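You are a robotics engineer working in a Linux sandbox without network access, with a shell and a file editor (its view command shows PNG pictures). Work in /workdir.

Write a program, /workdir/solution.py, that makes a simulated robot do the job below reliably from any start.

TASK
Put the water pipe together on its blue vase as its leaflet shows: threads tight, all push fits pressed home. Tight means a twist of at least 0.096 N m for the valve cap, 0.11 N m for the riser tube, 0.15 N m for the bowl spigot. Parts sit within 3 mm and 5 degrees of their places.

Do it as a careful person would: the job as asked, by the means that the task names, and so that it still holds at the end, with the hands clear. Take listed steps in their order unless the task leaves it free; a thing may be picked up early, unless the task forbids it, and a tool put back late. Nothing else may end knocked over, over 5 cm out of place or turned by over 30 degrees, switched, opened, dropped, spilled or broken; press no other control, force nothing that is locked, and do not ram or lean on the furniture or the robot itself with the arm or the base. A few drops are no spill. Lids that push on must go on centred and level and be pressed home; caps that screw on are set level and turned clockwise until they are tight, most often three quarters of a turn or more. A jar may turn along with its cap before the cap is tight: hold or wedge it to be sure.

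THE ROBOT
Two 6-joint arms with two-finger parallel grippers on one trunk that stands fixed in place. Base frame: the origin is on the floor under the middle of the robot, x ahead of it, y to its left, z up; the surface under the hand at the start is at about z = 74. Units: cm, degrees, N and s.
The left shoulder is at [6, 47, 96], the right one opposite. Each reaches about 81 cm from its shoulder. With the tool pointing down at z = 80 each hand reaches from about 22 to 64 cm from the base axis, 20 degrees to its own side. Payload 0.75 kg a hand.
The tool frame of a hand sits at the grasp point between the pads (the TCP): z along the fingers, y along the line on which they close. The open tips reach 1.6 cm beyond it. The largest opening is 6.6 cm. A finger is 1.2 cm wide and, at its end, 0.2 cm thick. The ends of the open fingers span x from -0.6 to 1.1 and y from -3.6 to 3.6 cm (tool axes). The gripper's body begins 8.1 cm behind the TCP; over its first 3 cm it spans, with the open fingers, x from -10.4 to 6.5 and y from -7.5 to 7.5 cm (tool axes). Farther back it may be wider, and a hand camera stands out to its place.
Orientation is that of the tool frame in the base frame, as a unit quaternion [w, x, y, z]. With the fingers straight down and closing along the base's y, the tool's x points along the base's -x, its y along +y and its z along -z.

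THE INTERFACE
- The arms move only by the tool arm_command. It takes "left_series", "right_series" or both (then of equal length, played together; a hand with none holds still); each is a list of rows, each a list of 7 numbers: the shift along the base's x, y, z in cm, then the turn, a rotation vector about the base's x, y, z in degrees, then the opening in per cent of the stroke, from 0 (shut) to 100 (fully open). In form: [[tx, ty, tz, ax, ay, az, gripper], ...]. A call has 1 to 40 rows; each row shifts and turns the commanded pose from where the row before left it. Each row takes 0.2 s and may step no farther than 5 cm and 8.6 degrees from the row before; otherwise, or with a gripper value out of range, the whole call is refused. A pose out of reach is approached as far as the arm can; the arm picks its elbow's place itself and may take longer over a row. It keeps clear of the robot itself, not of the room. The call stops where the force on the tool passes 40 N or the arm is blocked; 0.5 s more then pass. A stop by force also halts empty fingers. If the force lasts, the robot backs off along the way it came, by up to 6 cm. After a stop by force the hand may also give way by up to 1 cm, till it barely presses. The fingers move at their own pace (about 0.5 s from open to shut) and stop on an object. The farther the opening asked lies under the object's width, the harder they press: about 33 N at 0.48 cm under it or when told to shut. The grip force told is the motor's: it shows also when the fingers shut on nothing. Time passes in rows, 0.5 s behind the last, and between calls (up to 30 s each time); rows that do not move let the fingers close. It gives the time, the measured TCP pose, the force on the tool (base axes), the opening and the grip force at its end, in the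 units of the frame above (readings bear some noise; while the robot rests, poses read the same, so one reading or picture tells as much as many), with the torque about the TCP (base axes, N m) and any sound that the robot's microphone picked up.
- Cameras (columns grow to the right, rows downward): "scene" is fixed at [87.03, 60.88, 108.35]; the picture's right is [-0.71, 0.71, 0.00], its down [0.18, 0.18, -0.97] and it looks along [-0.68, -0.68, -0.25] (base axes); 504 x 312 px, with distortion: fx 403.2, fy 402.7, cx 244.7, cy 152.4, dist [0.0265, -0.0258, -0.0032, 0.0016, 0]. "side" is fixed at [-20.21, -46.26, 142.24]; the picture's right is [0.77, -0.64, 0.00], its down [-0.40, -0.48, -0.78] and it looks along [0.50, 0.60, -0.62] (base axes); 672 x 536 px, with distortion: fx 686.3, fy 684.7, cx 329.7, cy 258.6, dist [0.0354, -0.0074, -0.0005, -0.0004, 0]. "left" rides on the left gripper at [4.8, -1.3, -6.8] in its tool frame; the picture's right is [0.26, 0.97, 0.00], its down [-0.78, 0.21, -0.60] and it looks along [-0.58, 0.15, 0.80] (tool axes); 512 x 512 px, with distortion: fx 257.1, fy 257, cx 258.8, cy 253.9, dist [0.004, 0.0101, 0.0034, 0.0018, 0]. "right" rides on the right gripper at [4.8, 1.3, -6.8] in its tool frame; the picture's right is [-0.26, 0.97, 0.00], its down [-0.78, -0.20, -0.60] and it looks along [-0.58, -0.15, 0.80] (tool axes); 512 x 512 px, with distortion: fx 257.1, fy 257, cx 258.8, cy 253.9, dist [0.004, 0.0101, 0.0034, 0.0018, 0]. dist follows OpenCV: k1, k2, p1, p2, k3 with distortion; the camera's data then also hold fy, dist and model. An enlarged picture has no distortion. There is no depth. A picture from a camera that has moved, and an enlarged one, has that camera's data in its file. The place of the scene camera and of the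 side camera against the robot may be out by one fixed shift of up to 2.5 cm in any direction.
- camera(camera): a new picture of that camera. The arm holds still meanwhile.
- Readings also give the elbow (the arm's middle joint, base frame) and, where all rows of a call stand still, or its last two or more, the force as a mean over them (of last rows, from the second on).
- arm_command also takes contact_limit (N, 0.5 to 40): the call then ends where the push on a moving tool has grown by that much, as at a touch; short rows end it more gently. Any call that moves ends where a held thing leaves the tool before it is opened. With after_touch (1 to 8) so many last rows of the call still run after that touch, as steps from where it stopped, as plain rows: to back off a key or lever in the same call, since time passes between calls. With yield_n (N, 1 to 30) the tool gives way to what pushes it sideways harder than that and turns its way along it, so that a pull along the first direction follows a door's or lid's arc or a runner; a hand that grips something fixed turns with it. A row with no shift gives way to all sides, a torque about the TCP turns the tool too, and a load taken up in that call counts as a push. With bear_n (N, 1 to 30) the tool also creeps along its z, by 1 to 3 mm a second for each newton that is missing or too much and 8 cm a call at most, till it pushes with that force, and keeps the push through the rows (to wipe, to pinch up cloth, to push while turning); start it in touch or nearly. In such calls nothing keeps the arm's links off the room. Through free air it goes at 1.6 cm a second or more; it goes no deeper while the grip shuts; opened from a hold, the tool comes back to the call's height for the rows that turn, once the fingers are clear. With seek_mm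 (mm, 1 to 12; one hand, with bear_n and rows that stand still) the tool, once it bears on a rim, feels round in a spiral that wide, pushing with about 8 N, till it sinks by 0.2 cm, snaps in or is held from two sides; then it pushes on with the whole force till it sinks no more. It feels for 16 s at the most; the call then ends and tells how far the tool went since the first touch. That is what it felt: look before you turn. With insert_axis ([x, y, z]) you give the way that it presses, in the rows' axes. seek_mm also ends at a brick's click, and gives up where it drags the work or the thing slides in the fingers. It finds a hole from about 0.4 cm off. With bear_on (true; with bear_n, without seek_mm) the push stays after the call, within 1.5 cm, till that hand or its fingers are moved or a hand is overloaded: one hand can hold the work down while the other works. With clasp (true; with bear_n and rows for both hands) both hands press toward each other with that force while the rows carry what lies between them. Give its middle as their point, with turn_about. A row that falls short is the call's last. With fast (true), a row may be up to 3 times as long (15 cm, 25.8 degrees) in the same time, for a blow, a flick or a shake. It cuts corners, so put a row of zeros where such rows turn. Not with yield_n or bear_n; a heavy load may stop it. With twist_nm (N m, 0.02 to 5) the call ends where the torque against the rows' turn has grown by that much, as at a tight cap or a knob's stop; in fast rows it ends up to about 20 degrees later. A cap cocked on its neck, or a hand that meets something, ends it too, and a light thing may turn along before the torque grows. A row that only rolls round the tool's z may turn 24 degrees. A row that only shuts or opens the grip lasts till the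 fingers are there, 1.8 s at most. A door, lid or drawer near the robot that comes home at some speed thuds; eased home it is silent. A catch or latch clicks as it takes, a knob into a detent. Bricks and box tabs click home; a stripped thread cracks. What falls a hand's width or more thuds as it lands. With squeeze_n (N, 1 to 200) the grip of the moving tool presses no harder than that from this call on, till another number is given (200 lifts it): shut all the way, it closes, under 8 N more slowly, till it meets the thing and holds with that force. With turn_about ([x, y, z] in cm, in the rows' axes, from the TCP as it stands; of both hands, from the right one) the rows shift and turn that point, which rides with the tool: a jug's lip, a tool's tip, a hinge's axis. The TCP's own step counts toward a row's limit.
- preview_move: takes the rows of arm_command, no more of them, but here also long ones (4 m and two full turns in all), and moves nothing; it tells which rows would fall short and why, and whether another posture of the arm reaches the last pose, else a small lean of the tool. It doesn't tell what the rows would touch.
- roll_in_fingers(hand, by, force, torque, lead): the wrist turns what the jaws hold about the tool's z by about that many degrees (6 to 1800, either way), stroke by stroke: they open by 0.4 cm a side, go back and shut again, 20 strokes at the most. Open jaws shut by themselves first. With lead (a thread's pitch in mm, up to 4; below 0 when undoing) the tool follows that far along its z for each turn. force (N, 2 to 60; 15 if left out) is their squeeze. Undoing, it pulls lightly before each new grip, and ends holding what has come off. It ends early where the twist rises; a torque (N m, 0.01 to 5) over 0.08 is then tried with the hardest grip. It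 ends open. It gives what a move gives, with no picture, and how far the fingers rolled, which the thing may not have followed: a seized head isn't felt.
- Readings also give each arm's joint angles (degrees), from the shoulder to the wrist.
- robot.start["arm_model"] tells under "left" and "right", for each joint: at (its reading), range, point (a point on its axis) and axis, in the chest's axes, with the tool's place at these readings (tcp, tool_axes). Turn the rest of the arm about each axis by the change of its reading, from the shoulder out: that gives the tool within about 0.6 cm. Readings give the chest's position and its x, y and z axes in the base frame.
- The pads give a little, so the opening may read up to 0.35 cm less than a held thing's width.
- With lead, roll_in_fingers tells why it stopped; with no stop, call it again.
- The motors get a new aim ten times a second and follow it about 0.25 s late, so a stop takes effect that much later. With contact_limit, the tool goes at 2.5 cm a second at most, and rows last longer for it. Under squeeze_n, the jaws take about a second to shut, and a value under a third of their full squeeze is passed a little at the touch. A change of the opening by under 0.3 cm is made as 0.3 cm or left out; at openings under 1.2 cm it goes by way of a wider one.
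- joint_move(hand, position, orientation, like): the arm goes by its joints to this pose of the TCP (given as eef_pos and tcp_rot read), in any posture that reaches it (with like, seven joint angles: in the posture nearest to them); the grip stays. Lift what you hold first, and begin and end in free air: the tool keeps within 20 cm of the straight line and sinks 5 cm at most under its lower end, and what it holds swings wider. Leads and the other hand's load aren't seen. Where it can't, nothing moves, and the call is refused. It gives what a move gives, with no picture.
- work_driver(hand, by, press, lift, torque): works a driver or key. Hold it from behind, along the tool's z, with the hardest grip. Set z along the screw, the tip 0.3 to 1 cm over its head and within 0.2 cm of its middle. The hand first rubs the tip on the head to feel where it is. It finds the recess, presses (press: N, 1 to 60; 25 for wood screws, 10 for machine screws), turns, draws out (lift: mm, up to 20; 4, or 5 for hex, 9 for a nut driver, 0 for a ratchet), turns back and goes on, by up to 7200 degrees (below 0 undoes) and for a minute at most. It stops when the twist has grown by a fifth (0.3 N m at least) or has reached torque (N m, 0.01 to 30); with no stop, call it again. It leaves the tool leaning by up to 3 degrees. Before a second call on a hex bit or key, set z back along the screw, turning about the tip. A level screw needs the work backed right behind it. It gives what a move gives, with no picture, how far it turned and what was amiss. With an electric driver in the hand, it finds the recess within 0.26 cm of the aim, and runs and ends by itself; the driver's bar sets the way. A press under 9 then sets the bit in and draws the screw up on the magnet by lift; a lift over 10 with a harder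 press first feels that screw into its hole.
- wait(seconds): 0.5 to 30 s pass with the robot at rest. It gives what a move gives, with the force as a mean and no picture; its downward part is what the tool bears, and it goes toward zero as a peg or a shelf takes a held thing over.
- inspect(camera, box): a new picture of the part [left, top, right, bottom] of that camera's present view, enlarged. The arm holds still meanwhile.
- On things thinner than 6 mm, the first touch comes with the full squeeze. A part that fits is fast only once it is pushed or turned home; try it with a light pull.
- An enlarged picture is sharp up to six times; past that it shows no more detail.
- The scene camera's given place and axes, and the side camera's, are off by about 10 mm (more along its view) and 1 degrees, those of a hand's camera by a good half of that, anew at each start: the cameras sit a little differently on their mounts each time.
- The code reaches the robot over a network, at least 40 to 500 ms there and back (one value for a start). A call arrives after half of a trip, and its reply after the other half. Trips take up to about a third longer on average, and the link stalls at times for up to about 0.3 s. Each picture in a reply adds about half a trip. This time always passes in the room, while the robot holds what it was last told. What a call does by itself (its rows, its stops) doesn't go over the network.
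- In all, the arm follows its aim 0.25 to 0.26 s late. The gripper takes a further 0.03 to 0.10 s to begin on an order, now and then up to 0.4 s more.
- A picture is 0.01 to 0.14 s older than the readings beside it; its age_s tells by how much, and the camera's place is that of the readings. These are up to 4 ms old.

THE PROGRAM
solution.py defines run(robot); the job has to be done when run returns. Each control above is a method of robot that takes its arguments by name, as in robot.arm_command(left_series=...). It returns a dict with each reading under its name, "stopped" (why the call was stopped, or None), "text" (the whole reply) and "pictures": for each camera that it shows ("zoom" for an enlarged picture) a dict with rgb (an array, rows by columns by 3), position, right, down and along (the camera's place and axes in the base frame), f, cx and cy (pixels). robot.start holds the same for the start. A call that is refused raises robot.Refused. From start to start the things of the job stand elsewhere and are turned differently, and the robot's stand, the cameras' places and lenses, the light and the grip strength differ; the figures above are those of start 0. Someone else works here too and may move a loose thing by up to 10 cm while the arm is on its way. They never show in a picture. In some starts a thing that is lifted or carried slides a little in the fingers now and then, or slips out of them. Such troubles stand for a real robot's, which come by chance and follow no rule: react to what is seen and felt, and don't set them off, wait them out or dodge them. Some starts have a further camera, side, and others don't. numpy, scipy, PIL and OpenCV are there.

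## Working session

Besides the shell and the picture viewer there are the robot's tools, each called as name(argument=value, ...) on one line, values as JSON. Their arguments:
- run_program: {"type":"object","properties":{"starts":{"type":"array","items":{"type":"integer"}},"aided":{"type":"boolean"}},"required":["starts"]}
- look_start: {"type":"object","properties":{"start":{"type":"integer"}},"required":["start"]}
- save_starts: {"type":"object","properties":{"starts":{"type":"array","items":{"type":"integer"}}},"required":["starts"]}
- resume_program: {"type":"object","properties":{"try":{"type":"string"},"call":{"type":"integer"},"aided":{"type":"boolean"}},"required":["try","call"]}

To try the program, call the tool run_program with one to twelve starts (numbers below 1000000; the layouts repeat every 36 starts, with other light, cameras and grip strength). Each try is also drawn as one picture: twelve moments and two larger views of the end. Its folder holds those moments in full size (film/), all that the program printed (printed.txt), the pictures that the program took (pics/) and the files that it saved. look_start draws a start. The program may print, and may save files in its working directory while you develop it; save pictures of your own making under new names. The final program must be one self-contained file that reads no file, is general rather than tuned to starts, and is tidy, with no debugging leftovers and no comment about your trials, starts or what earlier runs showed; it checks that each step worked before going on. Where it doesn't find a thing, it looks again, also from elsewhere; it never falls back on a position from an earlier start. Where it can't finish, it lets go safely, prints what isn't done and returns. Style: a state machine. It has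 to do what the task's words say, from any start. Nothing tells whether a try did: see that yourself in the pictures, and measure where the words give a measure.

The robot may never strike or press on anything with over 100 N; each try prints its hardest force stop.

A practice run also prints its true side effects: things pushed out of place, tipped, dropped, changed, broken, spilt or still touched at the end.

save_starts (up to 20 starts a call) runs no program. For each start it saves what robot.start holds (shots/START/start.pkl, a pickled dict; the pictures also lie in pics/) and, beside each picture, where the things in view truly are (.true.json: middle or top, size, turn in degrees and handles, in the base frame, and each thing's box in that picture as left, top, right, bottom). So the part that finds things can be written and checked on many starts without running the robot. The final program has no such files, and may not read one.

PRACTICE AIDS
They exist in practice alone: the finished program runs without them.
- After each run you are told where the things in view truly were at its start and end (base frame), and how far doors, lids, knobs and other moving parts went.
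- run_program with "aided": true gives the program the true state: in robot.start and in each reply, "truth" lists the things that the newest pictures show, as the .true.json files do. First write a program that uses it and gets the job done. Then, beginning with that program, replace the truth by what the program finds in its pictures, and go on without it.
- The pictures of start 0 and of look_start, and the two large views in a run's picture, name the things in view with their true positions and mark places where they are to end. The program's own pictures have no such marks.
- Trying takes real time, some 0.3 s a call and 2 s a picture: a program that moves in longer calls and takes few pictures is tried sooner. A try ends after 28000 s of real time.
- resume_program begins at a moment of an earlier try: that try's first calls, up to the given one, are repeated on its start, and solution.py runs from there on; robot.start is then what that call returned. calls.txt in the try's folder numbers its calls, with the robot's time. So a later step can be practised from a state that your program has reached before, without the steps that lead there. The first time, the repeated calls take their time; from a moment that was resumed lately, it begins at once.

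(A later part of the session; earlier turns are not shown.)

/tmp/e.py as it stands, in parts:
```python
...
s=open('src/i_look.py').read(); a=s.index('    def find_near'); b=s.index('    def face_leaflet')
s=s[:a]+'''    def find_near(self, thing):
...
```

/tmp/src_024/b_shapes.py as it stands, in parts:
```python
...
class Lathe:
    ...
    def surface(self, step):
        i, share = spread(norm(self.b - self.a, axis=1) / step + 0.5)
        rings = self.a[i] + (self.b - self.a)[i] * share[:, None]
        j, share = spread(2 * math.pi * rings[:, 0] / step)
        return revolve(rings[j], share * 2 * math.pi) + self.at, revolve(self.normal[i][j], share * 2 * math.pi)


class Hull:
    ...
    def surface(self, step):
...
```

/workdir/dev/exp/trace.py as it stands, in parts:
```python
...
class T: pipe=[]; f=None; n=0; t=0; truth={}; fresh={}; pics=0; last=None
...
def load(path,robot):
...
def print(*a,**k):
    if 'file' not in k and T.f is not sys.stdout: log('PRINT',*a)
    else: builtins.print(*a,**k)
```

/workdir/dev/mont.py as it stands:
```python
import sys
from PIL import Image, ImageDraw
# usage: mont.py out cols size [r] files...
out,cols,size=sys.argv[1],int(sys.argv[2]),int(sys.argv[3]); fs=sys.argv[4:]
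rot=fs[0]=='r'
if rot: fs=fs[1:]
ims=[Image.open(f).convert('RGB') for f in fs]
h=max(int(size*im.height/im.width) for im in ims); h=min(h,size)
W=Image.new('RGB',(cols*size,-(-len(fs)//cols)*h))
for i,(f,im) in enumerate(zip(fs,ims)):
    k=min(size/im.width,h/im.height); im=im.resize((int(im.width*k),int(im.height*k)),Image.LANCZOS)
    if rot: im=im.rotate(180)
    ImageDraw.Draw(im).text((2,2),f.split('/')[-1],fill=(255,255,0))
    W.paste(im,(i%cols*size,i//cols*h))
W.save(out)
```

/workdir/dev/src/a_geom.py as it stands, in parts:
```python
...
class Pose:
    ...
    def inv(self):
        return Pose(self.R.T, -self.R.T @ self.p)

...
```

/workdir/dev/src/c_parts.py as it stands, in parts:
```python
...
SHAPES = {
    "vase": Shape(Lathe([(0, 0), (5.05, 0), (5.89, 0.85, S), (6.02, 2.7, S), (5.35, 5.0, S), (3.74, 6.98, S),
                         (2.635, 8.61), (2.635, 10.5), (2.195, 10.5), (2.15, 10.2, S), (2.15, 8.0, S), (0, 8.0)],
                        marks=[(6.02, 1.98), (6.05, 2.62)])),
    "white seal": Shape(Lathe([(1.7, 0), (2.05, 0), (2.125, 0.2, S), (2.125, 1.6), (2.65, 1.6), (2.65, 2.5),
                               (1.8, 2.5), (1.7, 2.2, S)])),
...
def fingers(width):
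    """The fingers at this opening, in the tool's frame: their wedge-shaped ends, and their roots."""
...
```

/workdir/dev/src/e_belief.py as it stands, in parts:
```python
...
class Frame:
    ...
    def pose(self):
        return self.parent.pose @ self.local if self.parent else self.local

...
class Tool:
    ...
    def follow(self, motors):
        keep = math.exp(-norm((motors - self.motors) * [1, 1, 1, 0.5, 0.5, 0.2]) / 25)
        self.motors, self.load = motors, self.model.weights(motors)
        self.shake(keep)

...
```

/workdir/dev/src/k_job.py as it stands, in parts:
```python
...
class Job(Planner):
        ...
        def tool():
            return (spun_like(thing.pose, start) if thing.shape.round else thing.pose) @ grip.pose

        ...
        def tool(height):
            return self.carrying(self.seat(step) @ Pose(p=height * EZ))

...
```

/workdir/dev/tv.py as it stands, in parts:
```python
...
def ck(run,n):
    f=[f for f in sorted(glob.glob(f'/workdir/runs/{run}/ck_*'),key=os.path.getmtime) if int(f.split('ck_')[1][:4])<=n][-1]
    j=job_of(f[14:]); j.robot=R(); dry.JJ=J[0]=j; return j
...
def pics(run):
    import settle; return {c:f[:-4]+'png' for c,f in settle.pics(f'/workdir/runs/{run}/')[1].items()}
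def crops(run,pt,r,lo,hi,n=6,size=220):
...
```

```bash
cd /workdir/dev; for s in 10 17 20; do echo == $s; grep "heard\|STATE \(press\|confirm\)" ../runs/037_start$s/log.txt | sed -e 's/\[[^]]*\] F /F/; s/ cpu.*//; s/Mz.*{/{/' | cut -c1-150 | awk '{printf "%s | ", $0} NR%2==0{print ""}'; echo; done | sed -e "s/STATE //g; s/    \. arm_//g; s/'heard': //g" | cut -c1-260
```

```text
== 10
246 press white seal 410s | 256 l 4  F[ 2.6 -0.8 18.2] {'snap'} | 
258 confirm white seal 435s | 336 press hub 642s | 
345 l 4  F[-0.4 -0.1 25. ] {'snap'} | 347 confirm hub 676s | 
393 confirm ball 783s | 428 press black seal 861s | 
436 l 4  F[ 1.6 -3.6 18.9] {'snap, pop'} | 440 confirm black seal 894s | 
440 press black seal 894s | 448 l 4  F[-0.5  1.9 18.7] {'snap'} | 
450 confirm black seal 915s | 607 confirm valve cap 1241s | 
711 press hose spigot 1416s | 722 l 4  F[-1.  -0.6 16.7] {'pop'} | 
723 l 4  F[ 0.3 -3.3 24.8] {'snap'} | 727 confirm hose spigot 1454s | 
727 press hose spigot 1454s | 735 l 4  F[ 1.1 -2.1 19.3] {'snap'} | 
737 confirm hose spigot 1478s | 957 confirm riser 1898s | 
1027 confirm collar 2060s | 1060 confirm bead 2136s | 
1104 confirm dish 2244s | 1239 l 2  F[ 4.  -2.7  7.7] {'pop'} | 
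1295 confirm bowl spigot 2582s | 1335 press orange seal 2674s | 
1343 l 4  F[ 3.3 -1.8 25.7] {'snap'} | 1346 confirm orange seal 2699s | 
1346 press orange seal 2699s | 1359 confirm orange seal 2725s | 
1359 press orange seal 2725s | 1370 confirm orange seal 2748s | 
1406 press head 2831s | 1415 l 4  F[ 4.9 -5.3 20.1] {'snap'} | 
1417 confirm head 2856s | 1452 confirm lid 2933s | 

== 17
205 press white seal 382s | 213 l 4  F[-0.6  0.8 18.9] {'snap'} | 
215 confirm white seal 404s | 248 press hub 484s | 
258 l 4  F[ 0.2  1.2 23. ] {'snap'} | 260 confirm hub 522s | 
303 confirm ball 631s | 334 press black seal 698s | 
342 l 4  F[ 0.8 -3.2 20.4] {'snap, pop'} | 347 confirm black seal 736s | 
347 press black seal 736s | 355 l 4  F[ 2.7 -3.  14.2] {'snap'} | 
357 confirm black seal 760s | 613 confirm valve cap 1338s | 
852 press hose spigot 1798s | 860 l 4  F[ 2.4 -3.  12.2] {'pop'} | 
862 l 4  F[ 0.9 -3.2 23.9] {'snap'} | 866 confirm hose spigot 1841s | 
866 press hose spigot 1841s | 875 l 4  F[-1.1  0.6 10.8] {'snap'} | 
877 confirm hose spigot 1868s | 1146 confirm riser 2419s | 
1238 l 13  F[-0.7 -0.8  2.8] {'pop'} miss [-0.3 -1.6  1.2] | 1242 confirm collar 2651s | 
1277 confirm bead 2738s | 1312 confirm dish 2821s | 
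1517 confirm bowl spigot 3246s | 1561 press orange seal 3353s | 
1568 l 4  F[ 2.2 -2.9 12.5] {'snap'} | 1574 confirm orange seal 3391s | 
1574 press orange seal 3391s | 1585 confirm orange seal 3416s | 
1585 press orange seal 3416s | 1596 confirm orange seal 3440s | 
1640 press head 3546s | 1651 l 4  F[ 2.6 -3.8 25. ] {'snap'} | 
1653 confirm head 3584s | 1693 confirm lid 3675s | 

== 20
587 r 1  F[-0.4 -0.1  0. ] {'thud'} | 693 press white seal 1258s | 
700 r 4  F[-2.3 -1.8 11.9] {'snap'} | 702 confirm white seal 1286s | 
796 press hub 1581s | 806 r 4  F[ 2.7  3.7 26. ] {'snap'} | 
808 confirm hub 1609s | 852 confirm ball 1712s | 
889 press black seal 1796s | 895 r 4  F[-1.8 -0.9 12.4] {'snap, pop'} | 
901 confirm black seal 1822s | 901 press black seal 1822s | 
912 r 5  F[-0.5 -0.1 17.1] {'snap'} | 914 confirm black seal 1848s | 
1086 confirm valve cap 2204s | 1146 press hose spigot 2317s | 
1154 r 4  F[ 2.9  3.  14.3] {'pop'} | 1155 r 5  F[ 0.6  2.3 17.8] {'snap'} | 
1159 confirm hose spigot 2353s | 1159 press hose spigot 2353s | 
1167 r 4  F[-1.1 -1.4  7.9] {'snap'} | 1169 confirm hose spigot 2378s | 
1421 confirm riser 2868s | 1487 confirm collar 3015s | 
1524 confirm bead 3096s | 1560 confirm dish 3170s | 
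1744 confirm bowl spigot 3520s | 1784 press orange seal 3624s | 
1792 r 4  F[ 0.   0.2 17.6] {'snap'} | 1794 confirm orange seal 3653s | 
1828 press head 3720s | 1838 r 3  F[ 3.5  2.9 17.4] {'snap'} | 
1840 confirm head 3746s | 1873 confirm lid 3814s | 
```

```bash
cd /workdir/dev; W=190 ./rg 037_start10 1228 1246; echo; W=190 ./rg 037_start17 1232 1246; ls ../runs/037_start10 | grep -v "^ck_\|^fit_"
```

```text
1228 l 3 [42.7 17.97 97.44] F [-4.9 2.8 4.9] w 2.59 32.7 
1229 l 3 [42.78 17.93 97.44] F [-6. 2.5 3.6] w 2.59 32.7 
1230 l 3 [42.82 17.88 97.43] F [-4. 1.3 5.2] w 2.59 33.5 
1231 l 3 [42.87 17.82 97.43] F [-1.6 0.2 8.1] w 2.59 32.6 
1232 l 3 [42.88 17.71 97.42] F [-4.9 4.5 4.8] w 2.59 33.2 
1233 l 3 [42.88 17.65 97.43] F [-5.1 3.6 4.] w 2.59 33.2 
1234 l 4 [42.83 17.54 97.42] F [-6.2 4.9 4.] w 2.59 33.1 
1235 l 3 [42.79 17.49 97.41] F [-4.5 3.6 4.9] w 2.59 32.7 
1236 l 3 [42.74 17.45 97.4] F [-2.4 2.5 6.7] w 2.59 33.2 
1237 l 3 [42.67 17.43 97.39] F [-2.6 1.8 6.9] w 2.59 32.6 
1238 l 3 [42.59 17.39 97.38] F [-0.7 0.4 7.9] w 2.59 32.7 
1239 l 2 [42.54 17.4 97.37] F [4. -2.7 7.7] w 2.59 33.1 {'heard': 'pop'}
1240 l 3 [42.51 17.44 97.37] F [-2. 1.8 4.2] w 2.59 32.7 
1241 l 4 [42.38 17.5 97.36] F [5.7 -3.9 6.] w 2.59 33.2 
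1242 l 4 [42.34 17.53 97.35] F [-0.4 1.4 5.1] w 2.59 33.0 
1243 l 3 [42.32 17.56 97.35] F [-2. 3. 1.7] w 2.59 33.2 
1244 l 4 [42.3 17.61 97.37] F [0.2 -0.4 -0.4] w 2.59 32.2 
1245 l 3 [42.28 17.72 97.34] F [2.8 -3.8 3.3] w 2.59 32.9 
1246 l 3 [42.31 17.81 97.34] F [-0.2 -1.6 -0.2] w 2.59 33.1 

1232 l 4 [31.66 12.89 98.85] F [1.1 -0.1 2.5] w 3.42 33.2 miss [0.1 -0.4 0.6]
1233 pipe bla78 ris80 hos52 [30.84 14.25] -115 [31.8 13.2 83.0] -117.0 t0
1233 l collar ok 0.85 0.96 0 [30.83 14.21 97.9] t0.2 loc [0.76 -0.02 1.66] TRUE [31.8 13.2 97.9] t0
1234 pipe val54 ris61 [30.85 14.24] -115 [31.8 13.2 83.0] -117.0 t0
1234 r collar ok 0.65 0.62 1 [30.83 14.21 97.89] t0.3 loc [0.77 -0.02 1.66] TRUE [31.8 13.2 97.9] t0
1235 l 4 [31.65 12.92 98.53] F [1.4 -0.6 1.5] w 3.42 32.8 miss [-0.2 0.1 -0.5]
1236 l 3 [31.77 12.86 97.85] F [1.2 0.6 1.1] w 3.42 33.1 miss [0.9 -0.3 1.5]
1237 pipe val54 ris76!9 [30.87 14.27] -115 [31.8 13.2 83.0] -117.0 t0
1237 r collar ok 0.73 0.62 2 [30.93 14.18 96.93] t0.5 loc [0.7 -0.03 1.63] TRUE [31.9 13.1 96.9] t0
1238 l 13 [31.65 12.82 91.57] F [-0.7 -0.8 2.8] w 3.42 33.4 {'heard': 'pop'} miss [-0.3 -1.6 1.2]
1239 pipe ris70 [30.87 14.23] -115 [31.8 13.2 83.0] -117.0 t0
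1239 r collar ok 0.61 0.52 1 [30.8 14.2 90.67] t0.7 loc [0.74 -0.02 1.61] TRUE [31.8 13.2 90.7] t0
1240 l 1 [31.64 12.86 91.49] F [-0.6 0.9 1.9] w 4.52 0.1 
1241 l 9 [31.08 14.16 95.13] F [0.6 -0.6 -2.7] w 4.52 0.0 miss [-0.7 -2.7 -0.2]
1242 pipe val56 ris53 [30.85 14.23] -115 [31.8 13.2 83.0] -117.0 t0
1242 r collar ok 0.58 0.89 0 [30.83 14.24 90.48] t0.5 loc [0.01 -0.01 1.57] TRUE [31.8 13.2 90.5] t0
1242 STATE choose collar 2651s cpu 442 282M
1242 STATE fasten collar 2651s cpu 442 282M
1242 STATE confirm collar 2651s cpu 442 282M
1243 pipe vas47 val51 bla67 hub58 ris50 hos49 [30.83 14.24] -115 [31.8 13.2 83.0] -117.0 t0
1243 r collar ok 0.58 0.88 0 [30.81 14.27 90.46] t0.6 loc [-0.02 0. 1.56] TRUE [31.8 13.2 90.5] t0
1244 pipe val55 bla73 hub67 ris49 hos53 [30.83 14.23] -115 [31.8 13.2 83.0] -117.0 t0
1244 r collar ok 0.55 0.89 1 [30.81 14.25 90.46] t0.5 loc [-0.02 -0. 1.56] TRUE [31.8 13.2 90.5] t0
1244 CONFIRM collar True 0.06 0.62 1
1244 STATE choose bead 2651s cpu 445 282M
1244 ERRAND right bead 7.09 fit [0. 1.7] tilts 37.64 35.91
1244 STATE take bead 2651s cpu 445 282M
1245 r 40 [31.24 -10.62 80.69] F [-3.8 -4.5 0.7] w 5.31 0.1 
1246 r 18 [29.42 -16.37 79.74] F [-4. -2.1 0.5] w 5.31 0.0 
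calls.txt
film
film.png
log.txt
moves.pk
pics
printed.txt
solution.py
```

```bash
cd /workdir/dev; for s in 10 17 20; do echo == $s; grep "pipe .*\] -\?[0-9.]* t" ../runs/037_start$s/log.txt | sed -e 's/pipe.*\[ *[-0-9.]* *[-0-9.]*\] *-\?[0-9]* //' | awk '{k=$(NF-2)" "$NF; if(k!=p) printf "%s | ", $0; p=k}' | tr -s ' '; echo; done; tail -5 ../runs/037_start17/printed.txt; grep -h "ERRAND.*collar" ../runs/037_start17/log.txt; python3 - <<'E'
import json
print(json.load(open('/workdir/shots/0/pics/000_scene.true.json')).__repr__()[:900])
E
```

```text
== 10
224 [41.8, 17.3, 79.2] 141.0 t0 | 355 pipe vas67 hub54 [42.03 17. ] -1 [41.8, 17.3, 83.0] -1.0 t0 | 729 [42.2, 17.6, 83.1] -121.0 t0 | 741 [42.2, 17.6, 83.0] -121.0 t0 | 
== 17
187 [32.0, 12.9, 79.2] -80.0 t0 | 268 [32.0, 12.9, 83.0] 45.0 t0 | 868 [31.7, 13.0, 83.1] -117.0 t0 | 882 [31.8, 13.0, 83.0] -117.0 t0 | 
== 20
668 [44.0, -16.4, 79.2] -30.0 t0 | 814 [44.0, -16.4, 83.0] -168.0 t0 | 903 [43.7, -15.9, 83.1] 118.0 t0 | 915 [43.7, -16.0, 83.0] 118.0 t0 | 1075 pipe vas73!9 bla68 hub51 [ 43.83 -15.7 ] 120 [43.5, -16.4, 83.0] 119.0 t1 | 1090 [43.6, -16.5, 83.0] 119.0 t0 | 1161 [43.5, -16.5, 83.1] 120.0 t0 | 1173 [43.6, -16.5, 83.0] 120.0 t0 | 
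1148 ERRAND right collar 3.63 fit [-0.01  2.2 ] tilts 12.0 12.0
1189 ERRAND right collar 10.45 fit [-0.43  0.64] tilts 22.31 95.75
1211 ERRAND left collar 5.75 fit [0.16 0.72] tilts 24.23 24.3
1222 ERRAND left collar 2.39 fit [0.27 0.57] tilts 24.37 24.38
{'time_s': 0.0, 'things': [{'name': 'water pipe vase', 'centre': [49.4, 4.5, 79.2], 'size': [12.2, 12.2, 10.5], 'yaw': 179.0, 'tilt': 0, 'foot_top_z': [74.0, 84.5], 'box': [138, 172, 208, 245]}, {'name': 'valve ball', 'centre': [38.5, 20.5, 76.8], 'size': [1.2, 1.2, 1.2], 'yaw': -90.0, 'tilt': 0, 'foot_top_z': [76.2, 77.4], 'box': [278, 222, 285, 229]}, {'name': 'brass collar', 'centre': [50.8, 15.8, 75.3], 'size': [3.6, 3.6, 2.6], 'yaw': -3.0, 'tilt': 0, 'foot_top_z': [74.0, 76.6], 'box': [198, 239, 221, 262]}, {'name': 'green stem bead', 'centre': [22.6, -15.4, 75.5], 'size': [3.9, 3.9, 3.0], 'yaw': 27.0, 'tilt': 0, 'foot_top_z': [74.0, 77.0], 'box': [206, 163, 221, 176]}, {'name': 'coal dish', 'centre': [48.0, -20.4, 74.8], 'size': [12.0, 12.0, 1.6], 'yaw': -86.0, 'tilt': 0, 'foot_top_z': [74.0, 75.6], 'box': [107, 180, 140, 202]}, {'name': 'coal lid', 'centre': [27.4, -26.0, 75.6], '
```

```bash
cd /workdir/runs/037_start17; ls pics | tail -4; ls film; tail -3 calls.txt | cut -c1-300; cat printed.txt | cut -c1-200 | tail; grep -c . log.txt; grep "hose spigot.*TRUE\|black seal.*TRUE" log.txt | tail -3 | cut -c1-200
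```

```text
998_zoom.json
998_zoom.png
999_zoom.json
999_zoom.png
00_0s.png
01_78s.png
02_183s.png
03_365s.png
04_719s.png
05_982s.png
06_1216s.png
07_1678s.png
08_2290s.png
09_2817s.png
10_3290s.png
11_3693s.png
1695 3678.1 s inspect
1696 3685.5 s arm_command
1697 3693.2 s arm_command
1897
868   check l hose spigot ok 0.53 0.94 1 [29.04 10.27 90.67] t0.4 loc [-0.03  0.    0.6 ] TRUE [29.9, 9.3, 90.7] t0 y93
882   check r hose spigot ok 0.37 0.84 0 [29.05 10.34 90.53] t0.3 loc [-0.03 -0.    0.46] TRUE [29.9, 9.3, 90.6] t0 y93
883   check r hose spigot ok 0.44 0.84 0 [29.06 10.35 90.53] t0.2 loc [-0.02 -0.01  0.47] TRUE [29.9, 9.3, 90.6] t0 y93
```

```bash
cd /workdir/dev; cat > /tmp/q2.py <<'E'
import sys; sys.path.insert(0,'/workdir/dev')
from tv import *
P=builtins.print
a=crops('037_start17',(29.6,11.5,90),7,1226,1244,n=8,size=330)
cv2.imwrite('/tmp/t.png',np.vstack([a[:,:1320],a[:,1320:]]))
E
python3 /tmp/q2.py
```

```text
4 views
```

View /tmp/t.png

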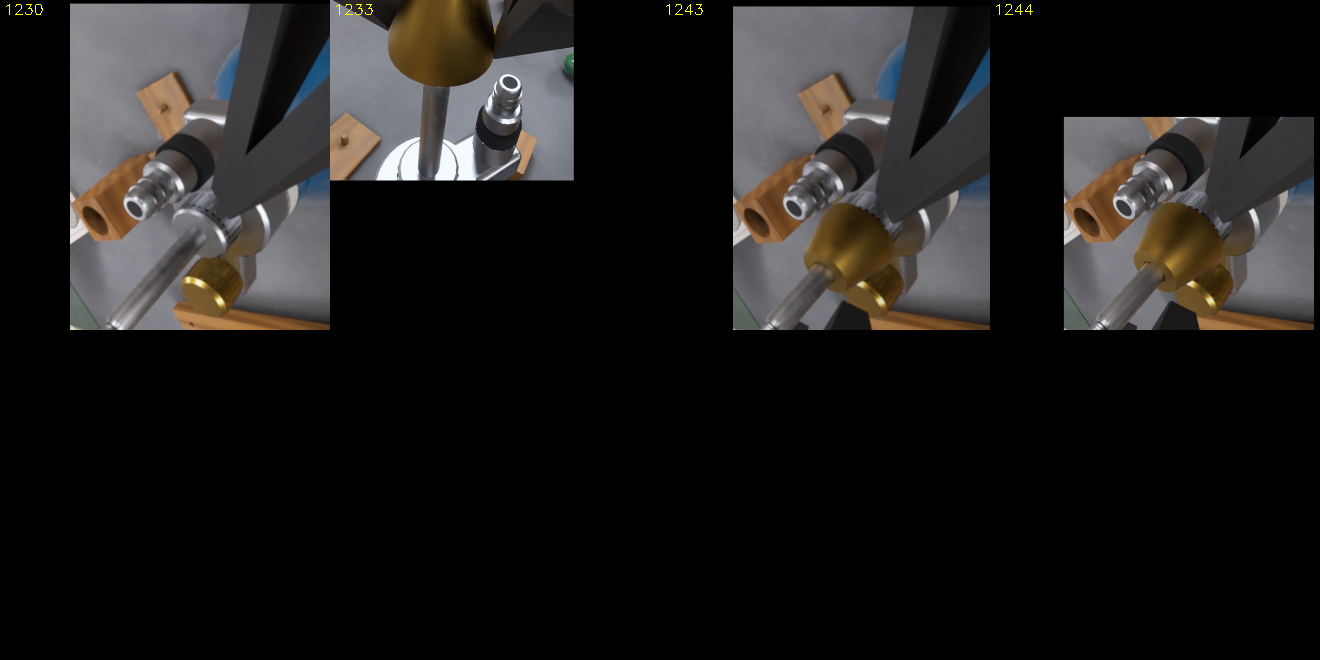

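```bash
cd /workdir/dev; cat > /tmp/q2.py <<'E'
import sys; sys.path.insert(0,'/workdir/dev')
from tv import *
P=builtins.print
F=pics('037_start17')
def load_(c):
    f=F[c]; p=json.load(open(f[:-4]+'.json')); return cv2.imread(f),p
(a,pa),(b,pb)=load_(1230),load_(1243)
P(pa['position'],pb['position'],pa['f'],pb['f'],a.shape)
K=lambda p:np.array([[p['f'],0,p['cx']],[0,p['f'],p['cy']],[0,0,1]])
b=cv2.warpPerspective(b,K(pa)@np.linalg.inv(K(pb)),a.shape[1::-1])
ga,gb=[cv2.cvtColor(x,cv2.COLOR_BGR2GRAY) for x in(a,b)]
im=np.dstack([ga,gb,ga])[::-1,::-1]
cv2.imwrite('/tmp/t.png',cv2.resize(im,None,fx=1.3,fy=1.3))
E
python3 /tmp/q2.py
```

```text
[17.03, 6.95, 99.82] [16.9, 7.08, 99.84] 543.8 548.4 (512, 512, 3)
```

View /tmp/t.png

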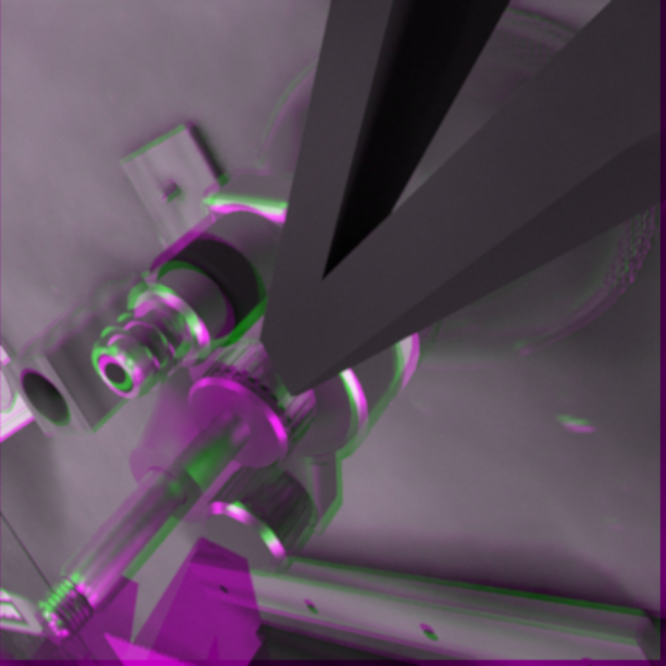

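```bash
cd /workdir/dev; grep -H "HOLD" ../runs/037_start{10,17,20}/log.txt ../runs/035_start6/log.txt | cut -c13-; cat > /tmp/q2.py <<'E'
import sys; sys.path.insert(0,'/workdir/dev')
from tv import *
P=builtins.print
def moves(run):
    f=open(f'/workdir/runs/{run}/moves.pk','rb'); out=[]
    try:
        while 1: out.append(pickle.load(f))
    except EOFError: return out
def gaps(j,arm,w):
    pts=np.vstack([arm.tool.pose@s.surface(.1)[0] for s in fingers(w)])
    return {n:round(cKDTree(j.things[n].pose@SHAPES[n].surface(.08)[0]).query(pts)[0].min(),2) for n in('hose spigot','black seal','valve cap','white seal')}
j=ck('037_start17',1242); a=[x for x in j.arms if x.hand=='left'][0]
for m in moves('037_start17'):
    if m[0] in(1236,1238,1240): a.tool.follow(m[7]); P(m[0],gaps(j,a,3.5), j.things['hub'].pose.R.T@a.tool.pose.R[:,1], j.things['hub'].pose.R.T@a.tool.pose.R[:,2])
for run,n in (('037_start10',1239),('037_start17',1450),('037_start20',1700)):
    j=ck(run,n); a=[x for x in j.arms if x.steadies][0]; P(run,a.width,gaps(j,a,a.width+.1))
E
python3 /tmp/q2.py
```

```text
start10/log.txt:510 HOLD 4.39 [4.6 0.  9.7] [-0.95  0.   -0.31] 23
start10/log.txt:775 HOLD 4.46 [4.6 0.  9.7] [-0.99  0.   -0.1 ] 7
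start10/log.txt:1140 HOLD 4.46 [4.6 0.  9.7] [-0.99  0.   -0.1 ] 24
start17/log.txt:511 HOLD 4.54 [ 4.11  0.   11.55] [-0.95  0.   -0.31] 23
start17/log.txt:965 HOLD 4.17 [ 4.11  0.   11.55] [-0.95  0.   -0.31] 7
start17/log.txt:1387 HOLD 4.26 [ 4.11  0.   11.55] [-0.95  0.   -0.31] 23
start20/log.txt:986 HOLD 4.31 [4.6 0.  9.7] [-0.95  0.   -0.31] 23
start20/log.txt:1233 HOLD 4.97 [4.6 0.  9.7] [-0.95  0.   -0.31] 7
start20/log.txt:1612 HOLD 4.46 [4.6 0.  9.7] [-0.95  0.   -0.31] 23
start6/log.txt:414 HOLD 4.21 [4.6 0.  9.7] [-0.95  0.   -0.31] 23
start6/log.txt:603 HOLD 4.18 [4.6 0.  9.7] [-0.95  0.   -0.31] 7
start6/log.txt:943 HOLD 4.18 [4.6 0.  9.7] [-0.95  0.   -0.31] 23
1236 {'hose spigot': np.float64(3.84), 'black seal': np.float64(6.12), 'valve cap': np.float64(6.3), 'white seal': np.float64(10.2)} [-0.71  0.71  0.01] [ 0.28  0.3  -0.91]
1238 {'hose spigot': np.float64(1.21), 'black seal': np.float64(1.09), 'valve cap': np.float64(1.31), 'white seal': np.float64(3.97)} [-0.71  0.71  0.01] [ 0.28  0.29 -0.91]
1240 {'hose spigot': np.float64(1.26), 'black seal': np.float64(1.14), 'valve cap': np.float64(1.2), 'white seal': np.float64(3.88)} [-0.71  0.7   0.01] [ 0.28  0.29 -0.91]
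037_start10 2.55 {'hose spigot': np.float64(1.62), 'black seal': np.float64(1.01), 'valve cap': np.float64(7.05), 'white seal': np.float64(1.9)}
037_start17 2.26 {'hose spigot': np.float64(0.58), 'black seal': np.float64(0.03), 'valve cap': np.float64(6.54), 'white seal': np.float64(2.88)}
037_start20 2.55 {'hose spigot': np.float64(1.5), 'black seal': np.float64(0.92), 'valve cap': np.float64(6.99), 'white seal': np.float64(1.99)}
```

```bash
cd /workdir/dev; cat ../runs/*/log.txt | grep -o "{'heard[^}]*}" | sort | uniq -c; W=150 ./rg 037_start10 1338 1369 | grep -v "pipe\|STATE" | cut -c1-140;  echo; W=150 ./rg 037_start17 1566 1586 | grep -v "pipe\|STATE" | cut -c1-140
```

```text
      1 {'heard': 'pop', 'stops so far': '6, the hardest at 54 N'}
     13 {'heard': 'pop'}
      2 {'heard': 'snap', 'stops so far': '1, the hardest at 40 N'}
      1 {'heard': 'snap', 'stops so far': '5, the hardest at 47 N'}
     55 {'heard': 'snap'}
      1 {'heard': 'snap, pop', 'stops so far': '5, the hardest at 47 N'}
      7 {'heard': 'snap, pop'}
      1 {'heard': 'thud'}
1338 l 7 [42.91 17.79 100.76] F [1. -0.2 1.4] w 2.59 0.1 miss [0.4 0.3 0.5]
1339 l 6 [42.83 17.62 99.02] F [0.8 0.5 2.6] w 2.59 0.1 miss [-0.5 -1.1 0.1]
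1340 l 3 [42.81 17.66 98.93] F [-2.9 2.9 2.9] w 2.59 0.1 
1341 l 4 [42.83 17.64 98.91] F [0.7 -0.9 13.1] w 2.59 0.0 
1342 l 4 [42.85 17.63 98.89] F [2.7 -2.1 20.5] w 2.59 0.0 
1343 l 4 [42.85 17.66 98.83] F [3.3 -1.8 25.7] w 2.59 0.0 {'heard': 'snap'}
1344 l 4 [42.86 17.66 98.83] F [5.3 -3.7 31.9] w 2.59 0.1 
1345 l 10 [42.87 17.65 98.86] F [1.5 -1.1 -0.3] w 2.59 0.0 
1346 l 11 [42.95 17.67 103.22] F [-2.2 1.4 -0.1] w 2.59 0.0 miss [0.9 -0.8 0.2]
1347 l 16 [42.81 17.83 102.54] F [6.9 -5.3 1.4] w 3.5 0.1 
1348 l orange seal ok 0.74 0.94 2 [42.71 17.41 97.52] t0.4 loc [-0.03 -0.03 1.42] TRUE [42.5 17.7 97.4] t0
1349 l 6 [42.89 17.69 101.14] F [1.2 0. 2.4] w 2.59 0.1 miss [0.2 -0.7 4.5]
1350 l 5 [42.88 17.68 100.49] F [5. -4.7 2.3] w 2.59 0.1 miss [0.1 -0.7 -2.2]
1351 l 5 [42.86 17.68 100.71] F [4.8 -5.2 0.3] w 2.59 0.1 miss [0.2 -0.9 -0.2]
1352 l 10 [42.83 17.86 98.98] F [-1. -2.6 1.8] w 2.62 0.0 miss [-0.4 1.1 0.1]
1353 l 3 [42.79 17.86 98.84] F [-2.4 2.2 3.4] w 2.62 0.5 
1354 l 4 [42.8 17.82 98.82] F [3.3 -3.4 14.6] w 2.59 0.0 
1355 l 4 [42.79 17.84 98.82] F [0.2 0.8 17.1] w 2.59 0.0 
1356 l 4 [42.81 17.84 98.81] F [5.1 -3.4 27.9] w 2.59 0.1 
1357 l 4 [42.8 17.86 98.8] F [3.5 -3.2 31.5] w 2.59 0.2 
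1358 l 10 [42.79 17.87 98.83] F [4.9 -5.8 2.5] w 2.62 0.8 
1359 l 10 [42.71 17.86 103.13] F [-5.8 5.2 -2.8] w 2.59 0.2 miss [-1.6 1.1 -0.9]
1360 l 16 [42.89 17.83 102.78] F [1.1 -1.1 1.9] w 3.5 0.1 
1361 l orange seal ok 0.74 0.94 2 [42.7 17.42 97.51] t0.4 loc [-0.03 -0.02 1.42] TRUE [42.5 17.7 97.4] t0
1362 l 5 [42.84 17.67 100.61] F [1.5 -1.6 1.5] w 2.59 0.1 miss [-0.1 -0.8 -1.]
1363 l 6 [42.84 17.69 99.] F [1.4 -1. 1.7] w 2.59 0.1 miss [-0.2 -0.9 0.1]
1364 l 3 [42.74 17.73 98.84] F [-0.6 0.3 4.7] w 2.62 0.0 
1365 l 4 [42.76 17.71 98.83] F [-1.5 0.3 11.9] w 2.59 0.1 
1366 l 4 [42.76 17.72 98.82] F [3.2 -1. 18.3] w 2.59 0.0 
1367 l 4 [42.77 17.73 98.82] F [3.7 -2.4 26.1] w 2.59 0.2 
1368 l 4 [42.76 17.74 98.81] F [3.4 -3.5 31.2] w 2.59 0.1 
1369 l 11 [42.76 17.73 98.84] F [3.1 -3.2 1.9] w 2.62 0.2 

1566 l 6 [32.02 12.85 99.16] F [-0.1 0.7 1.7] w 2.61 0.1 miss [0.9 -1.1 -0.]
1567 l 3 [32.01 12.81 99.11] F [1.6 -1.7 9.6] w 2.61 0.0 
1568 l 4 [32. 12.85 99.02] F [2.2 -2.9 12.5] w 2.61 0.2 {'heard': 'snap'}
1569 l 4 [32.01 12.85 99.01] F [2.3 -3.1 22.2] w 2.61 0.8 
1570 l 4 [32.01 12.86 99.] F [1.7 -2.2 27.2] w 2.61 0.7 
1571 l 4 [32. 12.86 99.] F [-0.2 0.6 29.3] w 2.61 0.5 
1572 l 4 [32.01 12.85 98.99] F [1.8 -1. 38.4] w 2.61 0.3 
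1573 l 11 [32.04 12.83 99.05] F [0.6 0.3 1.2] w 2.61 0.3 
1574 l 10 [32.02 12.92 103.29] F [-0.2 0.1 -3.2] w 2.61 0.1 miss [0.4 -0.9 -0.8]
1575 l 16 [31.95 13.04 102.83] F [3.5 -4.5 1.3] w 3.51 0.1 
1576 l orange seal ok 0.76 0.94 3 [30.88 14.52 97.51] t0.2 loc [0.01 0. 1.42] TRUE [31.9 13.4 97.4] t0
1577 l 7 [31.89 12.99 100.92] F [0.5 -1.2 2.5] w 2.61 0.1 miss [-0.8 -0. 0.6]
1578 l 6 [32.02 12.91 99.13] F [0.1 -0.6 2.3] w 2.61 0.1 miss [0.7 -0.5 0.1]
1579 l 3 [32.02 12.96 99.] F [-1.3 0.4 6.1] w 2.61 0.3 
1580 l 4 [32.02 12.96 98.99] F [-1.1 2.3 12.8] w 2.61 0.2 
1581 l 4 [32.02 12.95 98.98] F [1. -0.4 20.9] w 2.61 0.1 
1582 l 4 [32.01 12.96 98.97] F [-1.5 1.4 24.1] w 2.61 0.2 
1583 l 4 [32.03 12.94 98.96] F [2.5 -2.2 34.9] w 2.61 0.7 
1584 l 10 [32.03 13. 99.01] F [-1.9 2.6 -0.2] w 2.61 0.1 
1585 l 10 [32. 13.07 103.19] F [1.9 -0.1 -2.8] w 2.61 0.0 miss [0.1 0.8 -1.5]
1586 l 16 [32. 12.97 103.03] F [3.9 -4. 1.3] w 3.51 0.0 
```

```bash
cd /workdir/dev; for r in 037_start{10,14,17,20} 035_start{6,4,8,1} 036_start{1,4,5,6,8,15,24}; do [ -f ../runs/$r/log.txt ] && awk -v r=$r '/ERRAND.*ball/&&!e{e=$0} e&&!d&&/ w [01]\.[0-9]* 3[0-9]/{d=1; match($0,/ w [0-9.]* /); print r, e, substr($0,RSTART,RLENGTH)}' ../runs/$r/log.txt; done; cat > /tmp/q2.py <<'E'
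import sys; sys.path.insert(0,'/workdir/dev')
from tv import *
P=builtins.print
j=ck('037_start20',826); b=j.things['ball'].middle; P(b,j.things['rack'].pose.p)
E
python3 /tmp/q2.py; python3 mont.py /tmp/t.png 6 220 $(ls ../runs/037_start20/fit_08[0-3]*ball* ../runs/037_start14/fit_03[67]*ball* | head -12)
```

```text
037_start10 362 ERRAND left ball 6.17 fit [0.  0.8] tilts 11.96 12.06  w 1.01 
037_start14 370 ERRAND left ball 9.87 fit [0.  0.8] tilts 48.0 36.64  w 1.38 
037_start17 275 ERRAND left ball 5.38 fit [0.  0.8] tilts 11.94 11.82  w 1.01 
037_start20 821 ERRAND right ball 9.06 fit [0.  0.8] tilts 35.43 36.18  w 1.25 
035_start6 271 ERRAND right ball 6.41 fit [0.  0.8] tilts 23.97 24.05  w 1.03 
[43.16 11.11 76.76] [43.18 11.12 73.95]
```

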